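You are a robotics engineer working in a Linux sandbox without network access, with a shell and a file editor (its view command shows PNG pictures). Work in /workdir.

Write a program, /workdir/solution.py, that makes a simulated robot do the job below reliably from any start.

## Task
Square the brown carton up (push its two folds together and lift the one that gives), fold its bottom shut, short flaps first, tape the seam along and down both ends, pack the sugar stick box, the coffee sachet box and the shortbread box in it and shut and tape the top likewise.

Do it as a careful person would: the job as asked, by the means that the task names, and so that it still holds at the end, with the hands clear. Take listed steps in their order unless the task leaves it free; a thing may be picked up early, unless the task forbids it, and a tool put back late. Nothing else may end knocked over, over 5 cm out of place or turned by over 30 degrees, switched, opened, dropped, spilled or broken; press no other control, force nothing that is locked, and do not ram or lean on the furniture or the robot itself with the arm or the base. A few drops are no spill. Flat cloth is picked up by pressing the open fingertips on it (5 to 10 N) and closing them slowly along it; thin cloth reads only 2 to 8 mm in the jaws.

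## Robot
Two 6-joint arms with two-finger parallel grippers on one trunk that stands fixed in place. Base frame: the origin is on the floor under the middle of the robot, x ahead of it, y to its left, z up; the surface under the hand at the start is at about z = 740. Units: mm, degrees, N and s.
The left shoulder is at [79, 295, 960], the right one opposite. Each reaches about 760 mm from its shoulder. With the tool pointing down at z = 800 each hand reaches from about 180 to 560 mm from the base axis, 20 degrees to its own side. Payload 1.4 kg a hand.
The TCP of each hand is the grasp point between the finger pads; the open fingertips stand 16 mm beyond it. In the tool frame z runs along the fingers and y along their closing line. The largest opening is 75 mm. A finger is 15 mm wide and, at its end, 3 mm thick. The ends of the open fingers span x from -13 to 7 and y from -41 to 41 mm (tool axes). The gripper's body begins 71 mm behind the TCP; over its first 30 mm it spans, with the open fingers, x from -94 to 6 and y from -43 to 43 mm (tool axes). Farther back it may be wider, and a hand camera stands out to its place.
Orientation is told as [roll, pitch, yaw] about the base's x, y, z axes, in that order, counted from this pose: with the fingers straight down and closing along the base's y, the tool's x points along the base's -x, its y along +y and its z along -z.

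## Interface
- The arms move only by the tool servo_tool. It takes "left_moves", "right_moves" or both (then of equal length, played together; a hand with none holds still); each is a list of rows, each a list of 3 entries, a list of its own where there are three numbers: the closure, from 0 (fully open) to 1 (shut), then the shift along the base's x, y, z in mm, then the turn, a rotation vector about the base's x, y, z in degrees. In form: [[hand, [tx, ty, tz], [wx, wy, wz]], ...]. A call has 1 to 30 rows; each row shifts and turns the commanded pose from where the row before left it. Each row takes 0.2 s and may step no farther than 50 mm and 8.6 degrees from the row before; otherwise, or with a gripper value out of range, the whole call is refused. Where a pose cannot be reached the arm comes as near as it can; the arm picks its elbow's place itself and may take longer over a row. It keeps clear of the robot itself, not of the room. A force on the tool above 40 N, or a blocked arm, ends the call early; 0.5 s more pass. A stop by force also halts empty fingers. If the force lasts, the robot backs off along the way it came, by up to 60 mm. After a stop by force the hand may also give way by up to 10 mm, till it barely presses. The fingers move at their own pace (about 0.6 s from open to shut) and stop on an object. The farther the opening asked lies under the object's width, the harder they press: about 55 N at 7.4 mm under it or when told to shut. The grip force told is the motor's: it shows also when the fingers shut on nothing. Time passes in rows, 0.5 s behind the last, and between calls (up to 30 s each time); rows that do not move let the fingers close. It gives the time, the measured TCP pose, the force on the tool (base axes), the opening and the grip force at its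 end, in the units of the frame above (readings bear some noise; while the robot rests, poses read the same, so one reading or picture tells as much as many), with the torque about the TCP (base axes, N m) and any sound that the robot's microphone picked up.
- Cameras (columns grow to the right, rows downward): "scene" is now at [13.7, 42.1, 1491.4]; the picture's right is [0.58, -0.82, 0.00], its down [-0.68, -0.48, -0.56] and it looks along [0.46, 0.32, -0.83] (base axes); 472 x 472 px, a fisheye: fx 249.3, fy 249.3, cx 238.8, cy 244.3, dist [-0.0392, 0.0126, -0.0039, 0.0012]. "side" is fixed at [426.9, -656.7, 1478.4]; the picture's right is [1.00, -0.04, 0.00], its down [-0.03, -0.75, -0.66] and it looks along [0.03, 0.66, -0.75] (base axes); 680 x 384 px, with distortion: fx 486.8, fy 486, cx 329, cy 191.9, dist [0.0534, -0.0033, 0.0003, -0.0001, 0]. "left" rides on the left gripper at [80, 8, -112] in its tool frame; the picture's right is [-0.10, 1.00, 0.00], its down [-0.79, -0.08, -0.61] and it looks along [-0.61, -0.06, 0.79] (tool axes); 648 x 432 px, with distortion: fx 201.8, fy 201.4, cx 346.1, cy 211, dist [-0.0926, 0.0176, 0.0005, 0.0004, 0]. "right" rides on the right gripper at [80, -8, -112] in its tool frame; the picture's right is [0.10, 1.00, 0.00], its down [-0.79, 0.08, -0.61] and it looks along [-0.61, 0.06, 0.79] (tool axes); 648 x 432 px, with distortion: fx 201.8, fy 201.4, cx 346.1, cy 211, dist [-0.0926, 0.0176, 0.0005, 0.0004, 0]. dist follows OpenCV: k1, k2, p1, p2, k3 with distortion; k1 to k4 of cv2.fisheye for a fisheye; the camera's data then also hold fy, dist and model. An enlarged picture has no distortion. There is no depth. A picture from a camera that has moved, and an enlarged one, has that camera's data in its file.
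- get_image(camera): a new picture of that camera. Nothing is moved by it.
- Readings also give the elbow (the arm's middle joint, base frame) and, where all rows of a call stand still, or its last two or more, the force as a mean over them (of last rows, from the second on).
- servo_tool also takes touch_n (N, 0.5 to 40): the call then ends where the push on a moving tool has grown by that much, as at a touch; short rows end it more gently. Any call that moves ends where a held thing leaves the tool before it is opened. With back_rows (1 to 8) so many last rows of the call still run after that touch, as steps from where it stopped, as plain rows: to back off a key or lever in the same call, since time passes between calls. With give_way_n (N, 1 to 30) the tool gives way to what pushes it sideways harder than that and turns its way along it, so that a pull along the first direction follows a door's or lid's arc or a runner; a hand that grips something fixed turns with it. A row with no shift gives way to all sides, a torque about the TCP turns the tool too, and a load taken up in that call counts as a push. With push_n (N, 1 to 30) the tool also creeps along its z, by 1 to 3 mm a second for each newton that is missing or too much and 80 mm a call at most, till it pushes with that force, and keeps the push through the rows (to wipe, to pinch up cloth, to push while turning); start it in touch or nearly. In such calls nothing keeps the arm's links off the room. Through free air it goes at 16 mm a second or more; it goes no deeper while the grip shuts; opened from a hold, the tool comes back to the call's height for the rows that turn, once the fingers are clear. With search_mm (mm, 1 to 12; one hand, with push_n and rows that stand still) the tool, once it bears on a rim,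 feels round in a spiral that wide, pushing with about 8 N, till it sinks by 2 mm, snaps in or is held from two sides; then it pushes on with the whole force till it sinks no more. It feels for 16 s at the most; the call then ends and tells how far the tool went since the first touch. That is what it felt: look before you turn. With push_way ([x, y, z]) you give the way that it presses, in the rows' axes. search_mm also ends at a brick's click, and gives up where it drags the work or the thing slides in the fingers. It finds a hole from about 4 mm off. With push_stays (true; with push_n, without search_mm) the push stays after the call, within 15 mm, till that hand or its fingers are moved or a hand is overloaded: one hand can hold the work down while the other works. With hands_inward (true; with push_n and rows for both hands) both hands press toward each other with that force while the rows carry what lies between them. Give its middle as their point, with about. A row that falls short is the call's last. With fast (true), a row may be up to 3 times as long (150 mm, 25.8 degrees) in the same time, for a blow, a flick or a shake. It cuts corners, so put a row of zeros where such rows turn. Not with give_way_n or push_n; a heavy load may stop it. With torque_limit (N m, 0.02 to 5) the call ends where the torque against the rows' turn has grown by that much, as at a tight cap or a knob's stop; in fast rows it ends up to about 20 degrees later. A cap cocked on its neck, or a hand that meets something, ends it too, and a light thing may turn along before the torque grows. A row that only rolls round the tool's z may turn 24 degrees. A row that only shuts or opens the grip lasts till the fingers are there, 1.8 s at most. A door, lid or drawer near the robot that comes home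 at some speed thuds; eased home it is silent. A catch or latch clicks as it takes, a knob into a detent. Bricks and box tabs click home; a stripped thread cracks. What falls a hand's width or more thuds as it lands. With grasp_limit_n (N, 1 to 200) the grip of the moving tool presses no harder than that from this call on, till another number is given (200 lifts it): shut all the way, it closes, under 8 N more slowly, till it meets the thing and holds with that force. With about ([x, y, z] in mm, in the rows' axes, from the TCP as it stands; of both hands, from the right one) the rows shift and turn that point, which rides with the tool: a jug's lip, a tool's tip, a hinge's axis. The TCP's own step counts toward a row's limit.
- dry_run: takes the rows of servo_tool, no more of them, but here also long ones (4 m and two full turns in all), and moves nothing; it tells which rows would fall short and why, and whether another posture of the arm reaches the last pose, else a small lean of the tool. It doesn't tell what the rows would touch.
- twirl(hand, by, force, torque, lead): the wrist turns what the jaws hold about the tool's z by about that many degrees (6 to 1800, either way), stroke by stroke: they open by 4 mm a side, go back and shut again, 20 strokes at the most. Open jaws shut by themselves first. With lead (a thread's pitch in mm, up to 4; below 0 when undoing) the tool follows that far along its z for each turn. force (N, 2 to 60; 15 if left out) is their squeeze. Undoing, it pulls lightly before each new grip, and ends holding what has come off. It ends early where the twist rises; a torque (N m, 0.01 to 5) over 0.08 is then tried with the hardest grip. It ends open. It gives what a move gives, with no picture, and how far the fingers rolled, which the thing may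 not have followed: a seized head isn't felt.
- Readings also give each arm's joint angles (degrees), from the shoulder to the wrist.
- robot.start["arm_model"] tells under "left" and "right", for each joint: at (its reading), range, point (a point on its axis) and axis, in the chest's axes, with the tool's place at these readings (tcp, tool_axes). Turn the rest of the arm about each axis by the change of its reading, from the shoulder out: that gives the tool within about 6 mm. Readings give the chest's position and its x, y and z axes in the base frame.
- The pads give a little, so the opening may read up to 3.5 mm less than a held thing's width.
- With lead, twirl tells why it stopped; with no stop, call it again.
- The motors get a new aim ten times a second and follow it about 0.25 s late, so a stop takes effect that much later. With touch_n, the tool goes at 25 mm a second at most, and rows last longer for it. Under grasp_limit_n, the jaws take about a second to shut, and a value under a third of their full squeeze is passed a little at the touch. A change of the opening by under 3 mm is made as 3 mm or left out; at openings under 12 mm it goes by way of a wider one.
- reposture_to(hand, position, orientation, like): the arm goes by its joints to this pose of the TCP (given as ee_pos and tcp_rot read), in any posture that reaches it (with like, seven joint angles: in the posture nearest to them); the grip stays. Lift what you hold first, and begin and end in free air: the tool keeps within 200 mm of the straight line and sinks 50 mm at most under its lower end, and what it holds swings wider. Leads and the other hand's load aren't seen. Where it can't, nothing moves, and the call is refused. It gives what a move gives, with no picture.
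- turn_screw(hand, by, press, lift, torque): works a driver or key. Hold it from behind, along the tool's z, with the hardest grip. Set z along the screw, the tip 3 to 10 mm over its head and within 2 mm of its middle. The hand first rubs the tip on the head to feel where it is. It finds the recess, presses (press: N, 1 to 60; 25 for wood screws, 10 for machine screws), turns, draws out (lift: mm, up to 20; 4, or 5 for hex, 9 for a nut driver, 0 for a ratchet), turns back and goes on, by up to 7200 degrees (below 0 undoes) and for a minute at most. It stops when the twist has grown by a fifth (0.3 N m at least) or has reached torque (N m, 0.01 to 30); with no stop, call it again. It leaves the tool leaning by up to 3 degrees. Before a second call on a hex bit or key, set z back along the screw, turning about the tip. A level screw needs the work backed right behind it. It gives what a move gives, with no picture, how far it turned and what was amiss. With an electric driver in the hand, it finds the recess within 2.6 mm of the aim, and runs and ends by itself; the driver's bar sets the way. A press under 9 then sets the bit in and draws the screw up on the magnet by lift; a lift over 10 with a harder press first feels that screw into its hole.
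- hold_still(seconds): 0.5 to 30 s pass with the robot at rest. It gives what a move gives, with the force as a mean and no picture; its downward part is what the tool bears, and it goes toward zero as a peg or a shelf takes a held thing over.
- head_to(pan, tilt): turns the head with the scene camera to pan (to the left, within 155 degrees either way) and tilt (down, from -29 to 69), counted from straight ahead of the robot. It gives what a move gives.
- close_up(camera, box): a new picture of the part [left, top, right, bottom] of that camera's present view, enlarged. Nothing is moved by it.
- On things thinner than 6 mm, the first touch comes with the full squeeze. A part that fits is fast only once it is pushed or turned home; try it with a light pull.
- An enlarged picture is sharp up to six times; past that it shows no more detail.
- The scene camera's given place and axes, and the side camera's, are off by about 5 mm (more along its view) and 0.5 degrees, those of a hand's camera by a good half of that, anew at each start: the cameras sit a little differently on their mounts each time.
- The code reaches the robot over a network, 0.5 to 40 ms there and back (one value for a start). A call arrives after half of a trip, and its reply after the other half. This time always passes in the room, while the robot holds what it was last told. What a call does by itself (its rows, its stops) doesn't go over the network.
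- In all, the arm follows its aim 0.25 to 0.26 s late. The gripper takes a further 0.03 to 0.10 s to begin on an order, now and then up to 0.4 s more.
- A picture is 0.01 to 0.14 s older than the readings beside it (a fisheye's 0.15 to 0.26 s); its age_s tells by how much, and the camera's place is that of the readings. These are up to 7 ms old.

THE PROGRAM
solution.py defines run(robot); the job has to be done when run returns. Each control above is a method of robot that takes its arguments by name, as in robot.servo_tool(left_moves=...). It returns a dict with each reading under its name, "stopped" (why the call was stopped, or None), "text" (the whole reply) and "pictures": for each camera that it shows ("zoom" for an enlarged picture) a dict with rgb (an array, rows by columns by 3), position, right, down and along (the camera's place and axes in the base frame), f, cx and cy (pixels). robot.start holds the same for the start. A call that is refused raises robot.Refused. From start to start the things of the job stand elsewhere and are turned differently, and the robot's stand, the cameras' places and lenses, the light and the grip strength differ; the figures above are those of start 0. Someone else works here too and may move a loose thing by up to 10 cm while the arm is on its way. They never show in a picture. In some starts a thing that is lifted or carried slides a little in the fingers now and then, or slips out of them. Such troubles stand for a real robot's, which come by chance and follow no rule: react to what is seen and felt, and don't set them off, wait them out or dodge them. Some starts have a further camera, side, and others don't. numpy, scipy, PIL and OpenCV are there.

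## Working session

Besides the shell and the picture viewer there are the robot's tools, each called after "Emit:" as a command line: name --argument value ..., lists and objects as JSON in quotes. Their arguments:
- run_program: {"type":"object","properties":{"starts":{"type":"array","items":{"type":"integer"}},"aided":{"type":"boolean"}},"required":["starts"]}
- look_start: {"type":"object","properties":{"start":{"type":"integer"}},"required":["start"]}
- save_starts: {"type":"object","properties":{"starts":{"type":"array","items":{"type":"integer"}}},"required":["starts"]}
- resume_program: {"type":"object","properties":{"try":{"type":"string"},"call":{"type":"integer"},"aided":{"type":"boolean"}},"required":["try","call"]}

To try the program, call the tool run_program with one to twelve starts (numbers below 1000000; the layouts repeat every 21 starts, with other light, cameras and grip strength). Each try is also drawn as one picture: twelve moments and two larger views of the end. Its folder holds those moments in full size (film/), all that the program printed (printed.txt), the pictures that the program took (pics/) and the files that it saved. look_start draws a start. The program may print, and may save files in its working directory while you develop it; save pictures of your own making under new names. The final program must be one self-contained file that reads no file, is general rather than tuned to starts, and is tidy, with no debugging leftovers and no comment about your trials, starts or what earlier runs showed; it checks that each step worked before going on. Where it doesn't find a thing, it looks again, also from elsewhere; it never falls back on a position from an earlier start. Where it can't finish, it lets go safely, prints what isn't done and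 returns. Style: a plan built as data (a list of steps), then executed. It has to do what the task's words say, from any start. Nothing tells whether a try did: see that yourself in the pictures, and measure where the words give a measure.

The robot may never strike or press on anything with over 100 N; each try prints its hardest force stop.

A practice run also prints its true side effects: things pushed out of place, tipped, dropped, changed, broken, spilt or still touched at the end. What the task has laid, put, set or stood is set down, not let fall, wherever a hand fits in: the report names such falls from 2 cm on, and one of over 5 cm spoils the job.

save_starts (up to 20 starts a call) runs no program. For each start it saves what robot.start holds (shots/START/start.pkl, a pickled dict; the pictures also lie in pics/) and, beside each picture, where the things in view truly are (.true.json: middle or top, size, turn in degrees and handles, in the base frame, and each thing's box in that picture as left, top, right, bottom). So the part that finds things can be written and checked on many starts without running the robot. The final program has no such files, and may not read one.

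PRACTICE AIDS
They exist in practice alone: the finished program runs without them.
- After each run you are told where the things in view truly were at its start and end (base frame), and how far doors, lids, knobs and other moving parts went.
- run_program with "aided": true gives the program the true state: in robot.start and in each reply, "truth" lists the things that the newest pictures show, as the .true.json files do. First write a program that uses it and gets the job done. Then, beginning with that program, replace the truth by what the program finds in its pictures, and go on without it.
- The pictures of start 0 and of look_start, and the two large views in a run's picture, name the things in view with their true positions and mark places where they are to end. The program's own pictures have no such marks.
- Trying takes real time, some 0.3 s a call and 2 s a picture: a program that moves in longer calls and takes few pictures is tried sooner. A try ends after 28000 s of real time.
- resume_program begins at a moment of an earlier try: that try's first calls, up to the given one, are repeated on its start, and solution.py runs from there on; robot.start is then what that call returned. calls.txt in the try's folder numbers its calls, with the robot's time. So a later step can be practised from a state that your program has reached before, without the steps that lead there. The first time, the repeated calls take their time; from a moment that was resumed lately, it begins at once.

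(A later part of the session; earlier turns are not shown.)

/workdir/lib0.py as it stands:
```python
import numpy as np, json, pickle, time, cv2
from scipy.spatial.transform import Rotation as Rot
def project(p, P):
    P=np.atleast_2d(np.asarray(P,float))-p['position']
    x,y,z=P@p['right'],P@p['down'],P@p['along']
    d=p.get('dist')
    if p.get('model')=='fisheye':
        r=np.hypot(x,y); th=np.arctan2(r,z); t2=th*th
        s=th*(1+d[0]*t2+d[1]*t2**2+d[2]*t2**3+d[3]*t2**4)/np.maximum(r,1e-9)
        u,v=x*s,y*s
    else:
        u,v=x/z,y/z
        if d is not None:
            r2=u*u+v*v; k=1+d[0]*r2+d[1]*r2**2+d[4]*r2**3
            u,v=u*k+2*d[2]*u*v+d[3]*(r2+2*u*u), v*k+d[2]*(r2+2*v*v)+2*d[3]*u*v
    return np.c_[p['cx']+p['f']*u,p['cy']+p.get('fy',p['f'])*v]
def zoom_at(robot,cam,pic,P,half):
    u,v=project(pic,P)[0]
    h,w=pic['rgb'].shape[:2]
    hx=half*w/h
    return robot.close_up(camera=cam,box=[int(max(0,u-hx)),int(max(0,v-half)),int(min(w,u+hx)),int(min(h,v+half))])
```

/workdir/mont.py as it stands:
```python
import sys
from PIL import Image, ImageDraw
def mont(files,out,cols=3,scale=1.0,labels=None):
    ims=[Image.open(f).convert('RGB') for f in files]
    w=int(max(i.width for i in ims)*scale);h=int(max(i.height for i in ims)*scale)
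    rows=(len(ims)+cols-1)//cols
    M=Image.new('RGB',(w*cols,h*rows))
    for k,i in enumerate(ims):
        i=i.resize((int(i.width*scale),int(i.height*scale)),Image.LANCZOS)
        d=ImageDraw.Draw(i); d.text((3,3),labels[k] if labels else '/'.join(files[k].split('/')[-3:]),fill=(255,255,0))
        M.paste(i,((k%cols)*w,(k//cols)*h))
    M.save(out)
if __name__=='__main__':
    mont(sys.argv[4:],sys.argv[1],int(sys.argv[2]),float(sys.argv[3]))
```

```bash
cd /workdir; ls; cat lab.py
```

```text
__pycache__
bot.py
dev.py
fitk.py
geo.py
gun.py
kin.py
lab.py
last.sh
lib0.py
mont.py
overview.py
pics
runs
shots
solution.py
srch.py
start0
v
import warnings; warnings.simplefilter('ignore')
from bot import *
from srch import ori,touch,rate,best
from geo import carton,check
def A(y): return np.array([np.cos(np.radians(y)),np.sin(np.radians(y)),0])
def yaw(a): return np.degrees(np.arctan2(a[1],a[0]))
def cs(d): return np.cos(np.radians(d)),np.sin(np.radians(d))
def lerp(x,xs,ys): return [np.interp(x,xs,y) for y in np.array(ys,float).T]
class Lab(Bot):
    def show(s,*a): pass
    def pose3(s):
        g=lambda k:np.array(s.T[k]['centre']); a=unit(g('right wall')-g('left wall')); n=g('back wall')-g('brown carton'); n=unit(n-a*(n@a))
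        return (g('right wall')+g('left wall')+g('back wall')+g('brown carton'))/4,np.c_[a,np.cross(n,a),n]
    def st(s,tag):
        C,B=s.pose3(); fl=' '.join(''.join(w[0] for w in k.split()[:-1])+('W' if 'wall' in k else '')+'='+str(round(t['now']))+('' if t['n']==s.n else '?') for k,t in sorted(s.T.items()) if 'now' in t and abs(t['now'])>1.5 and k not in ('back wall','right wall'))
        print(s.n,tag,C.round(),'yaw %.0f'%yaw(B[:,0]),'az %.0f tz %.0f'%(np.degrees(np.arcsin(B[2,0])),np.degrees(np.arcsin(B[2,1]))),fl,*[f'e{h[0]}{(s.pose(h)[0]-s.cmd[h][0]).round()}' for h in H])
def sq(h,C,a,half,mu,tau,sg=1):
    t=np.cross(Z,a); n=a*(1 if h=='left' else -1); x=np.radians(mu); m=-Z*np.cos(x)+t*np.sin(x); k=np.radians(tau)
    R=frame(n*np.cos(k)+m*np.sin(k),x=m*sg); return at(C-n*half,R),R
def turn(b,c1,y1,zs,d=-1,mu0=45,tau=20,RR=None,F=8):
    C0,B=b.pose3(); y0=yaw(B[:,0]); a=A(y0)
    def P(k,f,off=0):
        C=np.r_[C0[:2]*(1-k)+np.array(c1)*k,np.interp(k,np.linspace(0,1,len(zs)+1),[C0[2],*zs])]; y=y0+(y1-y0)*k; a=A(y)
        p,R=sq('left',C,a,123.5+off,mu0+d*90*k,tau); R2=ori(*RR) if RR else ori(min(y+170,85),55,0)
        return (*ff('left',p,R,a*f),0),(*ff('right',at(C+a*(125+off),R2),R2,-a*f),1)
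    def go(L,**k): b.go(left=[l for l,r in L],right=[r for l,r in L],**k)
    l,r=P(0,0,45); b.go(left=[(l[0]+Z*60,l[1],0),l],right=[(b.cmd['right'][0]+a*60,),(r[0]+Z*60,r[1],1),r],step=35,turn=8); b.st('beside')
    go([P(0,0,4),P(0,F)],step=8); b.st('squeezed')
    go([P(k,F) for k in np.linspace(0,.5,7)],step=12,turn=4); b.st('half'); 
    go([P(k,F) for k in np.linspace(.5,1,7)],step=12,turn=4); b.st('turned')
    go([P(1,0),P(1,0,40)],step=8); b.st('let go')
def Bof(y,th):
    a=A(y); return rot(a,-th)@np.c_[a,np.cross(Z,a),Z]
def flapturn(b,c1,y1,sg=1,g=45,th0=30,h0=137,u=-20):
    """lying tube, open flaps toward the robot -> standing with them up"""
    C0,B=b.pose3(); a=B[:,0]*np.sign(B[:,0]@A(-80)); y0=yaw(a); C0[2]=828.5
    def tool(y,th):
        a,t,n=Bof(y,th).T; c,s=cs(g); return frame(t*c+a*s,y=n)
    G=np.array([u,-112,87.]); B0=Bof(y0,0); E=C0-88.5*Z+h0*B0[:,1]
    def tipped(th): B=Bof(y0,th); return E+B@([0,-h0,88.5]+G)
    R=tool(y0,th0); p=tipped(0)
    b.go(left=[(p-R[:,2]*70+Z*80,R,0),(p-R[:,2]*70,R,0)],step=40,turn=8); b.st('before')
    b.go(left=(p-R[:,1]*20,R,0),step=15); b.st('in')
    b.go(left=[(tipped(th)+Z*(th0-th)*.8,R,0) for th in np.linspace(0,th0,4)],step=15); b.st('hooked')
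    b.go(left=[(None,None,.5),(None,None,1)]); b.st('shut'); print(b.r['left_grip_width'])
    Ca=tipped(th0)-Bof(y0,th0)@G; W=[]
    for k in np.linspace(0,1,9)[1:]:
        th=th0+(90-th0)*k; B=Bof(y0+(y1-y0)*k,th); c,s=cs(th); C=Ca*(1-k)+np.r_[c1,0]*k; C[2]=740+h0*s+88.5*c+25*min(1,k*4)
        W.append((C+B@G,tool(y0+(y1-y0)*k,th),1))
    b.go(left=W[:4],step=20,turn=4); b.st('half')
    b.go(left=W[4:],step=20,turn=4); b.st('turned')
    p,R,_=W[-1]; b.go(left=(p-Z*27,R,1),step=8); b.st('down')
    b.go(left=[(None,None,.6),(None,None,.6),(p-Z*27-R[:,2]*70,R,.6)],step=15); b.st('free')
def stand(c,y,fl,zc=877):
    B=Bof(y,90); return carton(np.r_[c,zc]-B[:,2]*88.5,B,90,fl)
def frame2(b):
    C,B=b.pose3(); y=yaw(B[:,0]*np.sign(B[:,0]@A(-70))); a=A(y); return C,y,a,np.cross(Z,a)
def flapcmd(h,hinge,w,f,r,R,F,off=0,g=1):
    co,si=cs(f); d=Z*co+w*si; m=-w*co+Z*si
    return (*ff(h,touch(h,hinge+r*d+(2+off)*m,-m,R,75*(1-g)),R,-m*F*72/r),g)
def shorts(b,fmax,hold=0,f1=0):
    C,y,a,n=frame2(b); fs=(0,30,60,90,120,150)
    def P(f,F,off=0):
        r,tl,tr=lerp(f,fs,[(50,68,60),(56,55,47),(60,42,37),(60,30,28),(60,22,20),(72,18,20)])
        return flapcmd('left',C-118*a+47*Z,a,f,r,ori(y,tl,0),F,off,0),flapcmd('right',C+118*a+47*Z,-a,f,r,ori(76,tr,0),F,off)
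    def go(L,**k): b.go(left=[l for l,r in L],right=[r for l,r in L],**k)
    l,r=P(f1,0,28); go([((l[0]+Z*25-a*20,l[1],0),(b.cmd['right'][0]+a*90-n*30,b.cmd['right'][1],1)),((l[0]+Z*25-a*20,l[1],0),(r[0]+a*30-Z*10-n*30,r[1],1)),(l,r)],step=35,turn=8); b.st('beside')
    go([P(f1,0,5),P(f1+5,1.5)],step=10); b.st('5'); go([P(f1+15,4)],step=10); b.st('15')
    for f0 in range(60,fmax,30): go([P(f0-10,4.5),P(f0,4.5)],step=10); b.st(f0)
    go([P(fmax-10,4.5),P(fmax,4.5)],step=10); b.st(fmax)
    if hold: b.call('hold_still',seconds=hold)
    go([P(f,0,4) for f in (*np.linspace(fmax,70,4),50)]+[P(30,0,30)],step=12); b.st('released')
def longs(b,hold=0):
    C,y,a,n=frame2(b)
    def P(f,F,off=0):
        r=np.interp(f,(0,30,60,90),(62,62,58,50))
        return flapcmd('left',C+86*n+51*Z,-n,f,r,ori(y-22,55,-45),F,off),flapcmd('right',C-86*n+51*Z,n,f,r,ori(y+90,50,0),F,off)
    def go(L,**k): b.go(left=[l for l,r in L],right=[r for l,r in L],**k)
    l,r=P(0,0,35); go([((l[0]+Z*50-a*60,l[1],1),(r[0]+a*160-n*10,r[1],1)),((l[0]+Z*40,l[1],1),(r[0],r[1],1)),(l,r)],step=35,turn=8); b.st('beside')
    go([P(0,0,5),P(15,5)],step=10); b.st('15')
    for f0 in (30,60,90): go([P(f0-15,6),P(f0,6)],step=10); b.st(f0)
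    if hold: b.call('hold_still',seconds=hold)
    go([P(f,0,4) for f in (80,60,45)]+[P(30,0,30)],step=12); b.st('released')
def grippose(hinge,w,e,g,f,r=62):
    co,si=cs(f); d=Z*co+w*si; c,s=cs(g); R=frame(-d*c+e*s,x=-e*c-d*s); return hinge+r*d,R
def prebend(b,sg,fmax=50,h='right',g=30):
    C,y,a,n=frame2(b); Hh=C+sg*121*a+47*Z
    P=lambda f:grippose(Hh,-sg*a,n,g,f)
    p,R=P(0); b.go(**{h:[(p-R[:,2]*60,R,.3),(p,R,.3)]},step=35,turn=8); b.go(**{h:[(p,R,.7),(p,R,1)]}); b.st('gripped')
    b.go(**{h:[(*P(f),1) for f in np.linspace(0,fmax,6)]},turn=5); b.st('bent')
    p,R=P(fmax); b.call('hold_still',seconds=3); p2,R2=P(fmax*.6)
    b.go(**{h:[(p2,R2,1),(p2,R2,.6),(p2,R2,.6),(p2-R2[:,2]*60,R2,.6)]},turn=8); b.st('left it')
```

```bash
cd /workdir; cat kin.py bot.py; cat solution.py; cat last.sh
```

```text
import numpy as np
from scipy.spatial.transform import Rotation as Rot
R0=np.diag([-1.,1,-1]); T0=np.array([[0,0,1.],[0,1,0],[-1,0,0]])
X,Y,Z=np.eye(3)
SGN={'left':-1,'right':1}
LO=np.array([-148,-88,2,-88,2,-118.]); HI=np.array([173,118,175,88,178,118.])
def rot(axis,deg):
    a=np.asarray(axis,float); x,y,z=a/np.linalg.norm(a); t=np.radians(deg); c,s=np.cos(t),np.sin(t); C=1-c
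    return np.array([[c+x*x*C,x*y*C-z*s,x*z*C+y*s],[y*x*C+z*s,c+y*y*C,y*z*C-x*s],[z*x*C-y*s,z*y*C+x*s,c+z*z*C]])
def rpy2R(e): return Rot.from_euler('xyz',e,degrees=True).as_matrix()@R0
def R2rpy(R): return Rot.from_matrix(R@R0).as_euler('xyz',degrees=True)
def unit(v): v=np.asarray(v,float); return v/np.linalg.norm(v)
def frame(z,y=None,x=None):
    z=unit(z)
    if y is not None:
        y=unit(np.asarray(y,float)-z*np.dot(y,z)); x=np.cross(y,z)
    else:
        x=unit(np.asarray(x,float)-z*np.dot(x,z)); y=np.cross(z,x)
    return np.c_[x,y,z]
def fk(hand,q,full=False):
    s=SGN[hand]; R=rot(Z,s*q[0]); b=np.array([60,-300.*s,960]); sh=b+R@[20,0,0]
    R=R@rot(Y,q[1]); el=sh+R@[0,0,264]
    R=R@rot(Y,q[2]-90); w5=el+R@[245,0,60]
    R=R@rot(Y,q[3]); W=w5+R@[74,0,0]
    R=R@rot(Z,-s*(q[4]-90))@rot(X,s*q[5])@T0
    p=W+R@[44,0,166.3]
    return (p,R,np.array([sh,el,w5,W])) if full else (p,R)
FL=np.hypot(245,60); FA=np.degrees(np.arctan2(60,245))
def ik(hand,p,R):
    s=SGN[hand]; W=np.asarray(p,float)-R@[44,0,166.3]-[60,-300.*s,960]
    a=np.degrees(np.arctan2(W[1],W[0])); M=rot(Z,-a)@R@T0.T
    b=np.degrees(np.arcsin(np.clip(M[1,0],-1,1))); pit=np.degrees(np.arctan2(-M[2,0],M[0,0]))
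    if pit<-120: pit+=360
    c=np.degrees(np.arctan2(-M[1,2],M[1,1]))
    r=np.hypot(W[0],W[1])-20-74*np.cos(np.radians(pit)); h=W[2]+74*np.sin(np.radians(pit))
    D=np.hypot(r,h); cs=(D*D-264**2-FL**2)/(2*264*FL)
    if cs>1: return np.array([s*a,90,FA-(D-264-FL),0,90-s*b,s*c])-[0,0,FA,0,0,0]
    e=np.degrees(np.arccos(max(cs,-1)))
    q2=np.degrees(np.arctan2(r,h)-np.arctan2(FL*np.sin(np.radians(e)),264+FL*cs)); q4=e+FA
    return np.array([s*a,q2,q4,pit+90-q2-q4,90-s*b,s*c])
def margin(hand,p,R):
    q=ik(hand,p,R); m=np.minimum(q-LO,HI-q); m[2]=min(m[2],q[2]-FA)
    return m.min()
def q6(r,hand): 
    q=r[hand+'_joint angles']; return np.array(q[:2]+q[3:])
KJ=np.array([80,80,80,15,12,10.])
def jac(h,q):
    p,R=fk(h,q); J=np.zeros((6,6))
    for i in range(6):
        d=np.zeros(6); d[i]=1e-3; p2,R2=fk(h,q+d)
        J[:3,i]=(p2-p)/1000/np.radians(1e-3); J[3:,i]=Rot.from_matrix(R2@R.T).as_rotvec()/np.radians(1e-3)
    return J
def ff(h,p,R,F,o=(0,0,16),M=(0,0,0)):
    """command that leaves the tool at (p,R) while it exerts F at tool point o"""
    assert margin(h,p,R)>0,('ik',h,p,ik(h,p,R))
    q=ik(h,p,R); F=np.asarray(F,float); w=np.r_[F,np.cross(R@np.asarray(o,float)/1000,F)+M]
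    return fk(h,q+np.degrees(jac(h,q).T@w/KJ))
def body(h,p,R):
    """clearance (mm) of hand and wrist to the shelf and the shoulder base"""
    sh,el,w5,W=fk(h,ik(h,p,R),True)[2]; s=SGN[h]
    P=np.array([p+R@[88,-8*s,-122],p+R@[44,-4*s,-135],p+R@[-44,0,-100],p+R@[-70,40,-85],p+R@[-70,-40,-85],p+R@[0,0,10],W,w5,w5+(el-w5)*.3]); r=np.array([25,15,45,20,20,15,50,50,45])
    d1=np.hypot(np.maximum(P[:,0]-155,0),np.maximum(abs(P[:,2]-835)-22,0))
    d2=np.hypot(np.maximum(np.hypot(P[:,0]-60,P[:,1]+300*s)-62,0),np.maximum(P[:,2]-990,0))
    return (np.minimum(d1,d2)-r).min()
from kin import *
from lib0 import project
import json, pickle
np.set_printoptions(precision=1,suppress=True,linewidth=200)
H=('left','right')
def rv(A,B): return Rot.from_matrix(B@A.T).as_rotvec(degrees=True)
def rvm(w): return Rot.from_rotvec(w,degrees=True).as_matrix()
class Bot:
    def __init__(s,robot):
        s.robot=robot; s.r=robot.start; s.T={}; s.n=0; s.pics=dict(robot.start.get('pictures',{})); s.note(s.r)
        s.cmd={}; s.log={}; s.raw=[]
        for h in H: s.sync(h); s.cmd[h][2]=0. if s.r[h+'_grip_width']>70 else 1.
    def resume(s,run,n):
        L=pickle.load(open(f'/workdir/runs/{run}/cmdlog.pkl','rb')); s.cmd=L[max(k for k in L if k<=n)]; s.n=n; s.log={k:v for k,v in L.items() if k<=n}
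    def keep(s):
        s.log[s.n]={h:list(c) for h,c in s.cmd.items()}; pickle.dump(s.log,open('cmdlog.pkl','wb'))
    def sync(s,h):
        g=s.cmd[h][2] if h in s.cmd else 0.
        s.cmd[h]=[*s.pose(h),g]
    def pose(s,h): return np.array(s.r[h+'_ee_pos']),rpy2R(s.r[h+'_tcp_rot'])
    def F(s,h): return np.array(s.r[h+'_wrist_force'])
    def note(s,r):
        if 'left_ee_pos' in r: s.r=r
        for t in r.get('truth',[]): s.T[t['name'].replace('brown carton ','')]=dict(t,n=s.n)
        s.pics.update(r.get('pictures',{}))
        return r
    def call(s,name,**k):
        s.n+=1
        return s.note(getattr(s.robot,name)(**k))
    def jump(s,h,p,R,like=None):
        k={} if like is None else {'like':like}
        r=s.call('reposture_to',hand=h,position=[float(x) for x in p],orientation=[float(x) for x in R2rpy(R)],**k)
        s.cmd[h][:2]=np.array(p,float),R; s.keep()
        return r
    def go(s,left=None,right=None,step=25,turn=6,tag='',**k):
        """left/right: list of waypoints (p,R,g); None entries keep the former value"""
        W={h:w for h,w in zip(H,(left,right)) if w is not None}
        W={h:([w] if isinstance(w,tuple) else w) for h,w in W.items()}
        n=max(len(w) for w in W.values()); rows={h:[] for h in W}; track={h:[] for h in W}
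        cur={h:list(s.cmd[h]) for h in W}
        for i in range(n):
            nxt={}
            for h in W:
                w=tuple(W[h][min(i,len(W[h])-1)])+(None,None)
                nxt[h]=[cur[h][j] if w[j] is None else w[j] for j in range(3)]; nxt[h][0]=np.asarray(nxt[h][0],float)
            m=int(max(1,max(np.ceil(max(np.linalg.norm(nxt[h][0]-cur[h][0])/step,np.linalg.norm(rv(cur[h][1],nxt[h][1]))/turn)-1e-6) for h in W)))
            for h in W:
                d=(nxt[h][0]-cur[h][0])/m; w=rv(cur[h][1],nxt[h][1])/m
                for j in range(1,m+1):
                    rows[h].append([float(nxt[h][2]),d.tolist(),w.tolist()]); track[h].append([cur[h][0]+d*j,rvm(w*j)@cur[h][1],nxt[h][2]])
                cur[h]=nxt[h]
        N=len(next(iter(rows.values())))
        for h in W:
            mg=[margin(h,t[0],t[1]) for t in track[h]]
            bd=min(body(h,t[0],t[1]) for t in track[h])
            if bd<3: print('!! body',tag,h,round(bd))
            if min(mg)<1: print('!! margin',tag,h,round(min(mg),1),int(np.argmin(mg)),N,ik(h,*track[h][int(np.argmin(mg))][:2]))
        for a in range(0,N,30):
            r=s.call('servo_tool',**{h+'_moves':rows[h][a:a+30] for h in W},**k)
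            for h in W: s.cmd[h]=list(track[h][min(a+30,N)-1])
            if r['stopped'] or 'out of reach' in r['text']:
                print('!!',tag,r['stopped'],[l[:200] for l in r['text'].split('\n') if 'out of reach' in l])
                for h in W: s.sync(h)
                break
        if not r['stopped'] and 'out of reach' not in r['text']:
            for h in W: s.raw.append((h,s.cmd[h][0],s.cmd[h][1],q6(r,h),s.F(h),np.array(r[h+'_moment'])))
            pickle.dump(s.raw,open('raw.pkl','wb'))
        s.keep(); s.show(tag,list(W))
        return r
    def show(s,tag,hands=H):
        r=s.r
        ex=[l for l in r['text'].split('\n') if l.split(':')[0] not in ('time_s','chest position','chest axes','head pan, tilt') and not l.startswith(('left_','right_')) and 'allow a turn' not in l]
        print(f'#{s.n} t={r["time_s"]}',tag,' | '.join(f'{h[0]} p{s.pose(h)[0]} e{s.pose(h)[0]-s.cmd[h][0]} er{rv(s.cmd[h][1],s.pose(h)[1])} F{s.F(h)} w{r[h+"_grip_width"]}' for h in hands),(r['stopped'] or '')[:90],*[e for e in ex if e!=r['stopped']])
    def pic(s,cam): return s.call('get_image',camera=cam)['pictures'][cam]
    def zoom(s,cam,P,half):
        pic=s.pics[cam]
        u,v=project(pic,P)[0]; h,w=pic['rgb'].shape[:2]; hx=half*w/h
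        u=np.clip(u,hx,w-hx); v=np.clip(v,half,h-half)
        return s.call('close_up',camera=cam,box=[int(u-hx),int(v-half),int(u+hx),int(v+half)])['pictures']['zoom']
    def angles(s):
        c=s.T.get('brown carton',{})
        print('   truth',c.get('centre'),c.get('yaw'),c.get('tilt'),'' if c.get('n')==s.n else 'OLD',' '.join(''.join(w[0] for w in k.split()[:-1])+('W' if 'wall' in k else '')+'='+str(t['now']) for k,t in sorted(s.T.items()) if 'now' in t and t['n']==s.n and abs(t['now'])>.5))

def at(P,R,o=(0,0,16)): return np.asarray(P,float)-R@np.array(o,float)
CAMP={'left':np.array([80,8,-112.]),'right':np.array([80,-8,-112.])}
CAMR={'left':np.c_[[-.10,1,0],[-.79,-.08,-.61],[-.61,-.06,.79]],'right':np.c_[[.10,1,0],[-.79,.08,-.61],[-.61,.06,.79]]}
import sys; sys.path.insert(0,'/workdir')
from lab import *
def run(robot):
    b=Lab(robot); b.resume('040_start1',45)
    b.go(left=(np.array([290,90,1040.]),ori(-56,45,30),0),step=40,turn=8)
    prebend(b,-1); prebend(b,1)
    shorts(b,125,10,22); b.pic('scene'); b.st('rest')
#!/bin/bash
# last.sh cols scale pattern [slice]  -> montage of newest run's pictures
R=${RUN:-$(ls -d runs/* | sort -t/ -k2 -V | tail -1)}
F=$(ls $R/pics/*$3*.png | grep -v /000_ | sed -n "${4:-1,\$}p")
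python3 mont.py v/a.png $1 $2 $F
```

```bash
cd /workdir; ls runs/052_start1 runs/052_start1/film; cat runs/052_start1/printed.txt | tail -40; cat srch.py geo.py gun.py
```

```text
runs/052_start1:
calls.txt
cmdlog.pkl
film
film.png
pics
printed.txt
raw.pkl
solution.py

runs/052_start1/film:
00_178s.png
01_178s.png
02_178s.png
03_190s.png
04_202s.png
05_202s.png
06_213s.png
07_213s.png
08_226s.png
09_230s.png
10_230s.png
11_230s.png
48 gripped [452. -92. 875.] yaw -69 az 0 tz -89 bt=13 ft=-2 lb=4 lW=82 el[ 0. -2.  4.] er[ 5. 21. 39.]
49 bent [444. -96. 876.] yaw -69 az 0 tz -90 bt=3 lW=82 el[ 0. -2.  4.] er[0. 0. 4.]
51 left it [444. -96. 876.] yaw -69 az 0 tz -90 bt=3 lW=82 el[ 0. -2.  4.] er[ 1.  1. -3.]
53 gripped [ 432. -102.  876.] yaw -62 az 0 tz nan bt=3 lW=88 el[ 0. -2.  4.] er[ 1. -0.  5.]
54 bent [436. -96. 878.] yaw -62 az 0 tz -89 bb=-2 bt=4 lW=85 rb=47 el[ 0. -2.  4.] er[ 4.  7. 10.]
56 left it [ 436. -100.  876.] yaw -61 az 0 tz -90 bt=4 lW=85 rb=24 el[ 0. -2.  4.] er[ 1. -1. -3.]
57 beside [ 436. -102.  876.] yaw -60 az 0 tz -90 bt=4 lW=85 rb=24 el[0. 0. 3.] er[-1. -1.  1.]
58 5 [ 435. -120.  876.] yaw -55 az 0 tz -90 bb=-2 bt=4 lb=7 lW=84 rb=34 el[-5.  8. -7.] er[  9. -11.  -0.]
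59 15 [ 435. -121.  876.] yaw -55 az 0 tz -90 bb=-3 bt=4 lb=10 lW=83 rb=43 el[-11.  17. -15.] er[ 21. -20.   6.]
60 60 [ 438. -122.  876.] yaw -54 az 0 tz -90 bb=-5 bt=5 lb=11 lW=84 rb=54 el[-17.  29. -11.] er[ 28. -22.  17.]
61 90 [ 444. -122.  876.] yaw -54 az 0 tz -90 bb=-7 bt=8 ft=-2 lb=26 lW=85 rb=66 el[-14.  31.  17.] er[ 29. -16.  36.]
62 120 [ 448. -120.  876.] yaw -54 az 0 tz -90 bb=-8 bt=10 ft=-4 lb=31 lW=86 rb=74 el[-4. 21. 44.] er[22. -1. 53.]
63 125 [ 448. -120.  876.] yaw -54 az 0 tz -90 bb=-8 bt=10 ft=-4 lb=31 lW=86 rb=74 el[-3. 20. 48.] er[21.  0. 57.]
65 released [ 462. -151.  876.] yaw -58 az 0 tz -90 bt=4 lb=16 lW=87 rb=39 el[ 1.  0. -1.] er[-2.  0.  1.]
66 rest [ 462. -151.  876.] yaw -58 az 0 tz -90 bt=4 lb=16 lW=87 rb=39 el[ 1.  0. -1.] er[-2.  0.  1.]
from geo import *
from bot import at,rv
def ori(hd,tl,ro): return rot(Z,hd)@rot(Y,-tl)@R0@rot(Z,ro)
_H={}
def cloud(h,w):
    if (h,w) not in _H:
        P=hand(h,np.array([5000.,0,0]),np.eye(3),w); P={k:v-[5000,0,0] for k,v in P.items()}
        tip=np.r_[P['f+tip'],P['f-tip']]; rest=np.concatenate([v for k,v in P.items() if 'tip' not in k])
        _H[h,w]=tip,rest,np.clip((16-rest[:,2])/90,.15,1)
    return _H[h,w]
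def sd(P,world):
    out=np.full(len(P),1e3)
    for c,R,h in world.values():
        d=abs((P-c)@R)-h; out=np.minimum(out,np.linalg.norm(np.maximum(d,0),axis=1)+np.minimum(d.max(1),0))
    return out
def armpts(h,p,R):
    sh,el,w5,W=fk(h,ik(h,p,R),True)[2]
    return np.array([p+R@[-44,0,-115],p+R@[0,0,-30],p+R@[88,0,-122],W,w5,*[w5+(el-w5)*k for k in (.25,.5,.75,1)],(sh+el)/2]),np.array([55,30,22,45,45,40,40,40,45,45])
def rate(h,p,R,w,world,other=None,cap=25):
    m=margin(h,p,R)
    if m<0: return m-30
    m=min(m,body(h,p,R))
    if m<0: return m-20
    tip,rest,k=cloud(h,w); world={**TABLE,**world}
    m=min(m,(sd(p+rest@R.T,world)/k).min()); A,r=armpts(h,p,R); m=min(m,(sd(A[3:],world)-r[3:]).min())
    if other is not None:
        B,r2=armpts('left' if h=='right' else 'right',*other); m=min(m,(np.linalg.norm(A[:,None]-B,axis=2)-r[:,None]-r2).min())
    return min(m,cap)
def touch(h,Q,n,R,w=0):
    """tip centre over Q, backed off along -n till the tip only touches"""
    tip=cloud(h,w)[0]; p=at(Q,R,(0,0,13)); return p-n*((p+tip[tip[:,2]>9]@R.T-Q)@n).max()
def best(h,items,hds,tls,ros,w=0,other=None,pen=.12):
    """items: list of (Q,n,world) -> smooth orientation path"""
    G=[(a,b,c) for a in hds for b in tls for c in ros]; Rs=np.array([ori(*g) for g in G])
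    D=np.degrees(np.arccos(np.clip((np.einsum('aij,bij->ab',Rs,Rs)-1)/2,-1,1)))
    S=np.array([[rate(h,touch(h,Q,n,R,w),R,w,W,other) for R in Rs] for Q,n,W in items]); C=np.exp(-np.clip(S,-40,40)/6)*30
    acc=C[0]; bk=[]
    for c in C[1:]:
        M=acc[:,None]+(D*pen)**2; bk.append(M.argmin(0)); acc=M.min(0)+c
    i=[acc.argmin()]
    for b in bk[::-1]: i.append(b[i[-1]])
    i=i[::-1]; return [(G[j],round(S[k,j])) for k,j in enumerate(i)]
from kin import *
import cv2
def _seg(a,b,n): return np.linspace(a,b,n)
def hand(h,p,R,w=0.):
    """dict part -> points (base frame)"""
    s=SGN[h]; P={}
    for nm,sg in (('f+',1),('f-',-1)):
        pts=[]
        for z in np.linspace(16,-65,15):
            k=(16-z)/81; x0,x1=-8-86*k,7-k; th=3+22*k
            for x in np.linspace(x0,x1,7): pts.append([x,sg*w/2,z])
            for x,tt in ((x0,3+6*k),(x1,3+6*k),(x0*.7+x1*.3,th),(x0*.3+x1*.7,th)): pts.append([x,sg*(w/2+tt),z])
        pts=np.array(pts); P[nm+'tip']=pts[pts[:,2]>9]; P[nm]=pts[pts[:,2]<=9]
    P['rail']=np.array([[x,y,z] for x in np.linspace(-94,6,6) for y in np.linspace(-43,43,5) for z in (-71,-101)])
    an=np.linspace(0,2*np.pi,12,endpoint=False)
    P['body']=np.array([[-44+30*np.cos(a),30*np.sin(a),z] for a in an for z in (-115,-135,-155)])
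    P['cam']=np.r_[[[88+x,-8*s+y,-122+z] for x in (-13,13) for y in (-13,13) for z in (-13,13)],_seg([-14,0,-138],[75,-8*s,-125],6)]
    P={k:p+v@R.T for k,v in P.items()}
    if margin(h,p,R)>-15:
        sh,el,w5,W=fk(h,ik(h,p,R),True)[2]
        S=np.array([[x,y,z] for x in (-1,0,1) for y in (-1,0,1) for z in (-1,0,1) if x or y or z]); S=S/np.linalg.norm(S,axis=1)[:,None]
        P['wrist']=np.r_[W+42*S,w5+42*S,(W+w5)/2+42*S]; P['fore']=np.concatenate([w5+(el-w5)*k+35*S for k in (.2,.4,.6,.8,1)])
    return P
def box(c,R,size): return (np.asarray(c,float),np.asarray(R,float),np.asarray(size,float)/2)
def carton(c,B,al=90,fl={}):
    """c: centre of front wall's outer face; B columns a,t,n (n from front wall into tube); fl: lb,rb,fb,bb,lt,.. degrees"""
    a,t,n=B.T; x=np.radians(al); d=a*np.cos(x)+n*np.sin(x); e=n*np.cos(x)-a*np.sin(x); o=c+n*3.5; out={}
    W={'f':(o,a,-n,240,51),'b':(o+170*d,a,n,240,51),'l':(o-120*a+85*d,d,e,170,47),'r':(o+120*a+85*d,d,-e,170,47)}
    for k,(m,u,nn,L,hh) in W.items():
        out[k+'W']=box(m+nn*1.75,np.c_[u,t,nn],(L,101 if hh>50 else 94,3.5))
        for q,sg in (('b',-1),('t',1)):
            f=np.radians(fl.get(k+q,0)); v=sg*t*np.cos(f)-nn*np.sin(f); w=nn*np.cos(f)+sg*t*np.sin(f)
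            out[k+q]=box(m+sg*t*hh+v*43+w*1.75,np.c_[u,v,w],(L-6,86,3.5))
    return out
def sdist(P,bx):
    c,R,h=bx; d=abs((P-c)@R)-h
    return (np.linalg.norm(np.maximum(d,0),axis=1)+np.minimum(d.max(1),0)).min()
TABLE={'table':box([600,0,700],np.eye(3),(760,1600,80))}
def near(H,world,lim=8):
    out=[(round(sdist(P,bx)),k,n) for k,P in H.items() for n,bx in world.items()]
    return ' '.join(f'{k}/{n}:{d}' for d,k,n in sorted(out) if d<lim)
def handgap(A,Bb):
    from scipy.spatial import cKDTree
    return cKDTree(np.concatenate(list(A.values()))).query(np.concatenate(list(Bb.values())))[0].min()
def check(tag,world,lim=8,**hs):
    Hs={h:hand(h,*v) for h,v in hs.items()}
    print(tag,*[f'| {h[0]} m{margin(h,*hs[h][:2]):.0f} b{body(h,*hs[h][:2]):.0f} '+near(H,{**TABLE,**world},lim) for h,H in Hs.items()],f'| gap {handgap(*Hs.values()):.0f}' if len(Hs)>1 else '')
    return Hs
def draw(frames,path='v/a.png',sc=.55):
    ims=[]
    for world,Hs in frames:
        col=[]
        for (u,v,o) in ((-Y,X,(-500,150)),(-Y,Z,(-500,700)),(X,Z,(50,700))):
            im=np.full((int(560*sc),int(1000*sc),3),255,np.uint8); f=lambda P:np.c_[(P@u-o[0])*sc,im.shape[0]-(P@v-o[1])*sc].astype(np.int32)
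            for n,(c,R,h) in world.items():
                C=np.array([c+R@(h*[x,y,z]) for x in (-1,1) for y in (-1,1) for z in (-1,1)]); cv2.polylines(im,[cv2.convexHull(f(C))],True,(30,90,160),1)
            for h,H in Hs.items():
                for k,P in H.items():
                    if k!='fore': cv2.polylines(im,[cv2.convexHull(f(P))],True,(200,0,0) if h=='left' else (0,130,0),1)
            if v is Z: cv2.line(im,(0,int(im.shape[0]-40*sc)),(im.shape[1],int(im.shape[0]-40*sc)),(0,0,0))
            col.append(im)
        ims.append(np.hstack(col))
    cv2.imwrite(path,np.vstack(ims))
from bot import *
RG=rot(Y,-40)@frame(-Z,x=-X)      # tool axes in gun frame (u,v,w)
GP=np.array([-42,-19,1.])         # TCP in gun frame
ROL=np.array([141.5,-50.5,1.])
def gunR(s,psi):
    """s draw direction; psi = lean of u from down toward -s"""
    x=np.radians(psi); u=-Z*np.cos(x)-s*np.sin(x); v=-s*np.cos(x)+Z*np.sin(x)
    return np.c_[u,v,np.cross(u,v)]
def gpose(P,s,psi):
    G=gunR(s,psi); return np.asarray(P,float)+G@(GP-ROL),G@RG
def roller(p,R):
    G=R@RG.T; return p+G@(ROL-GP),G
```

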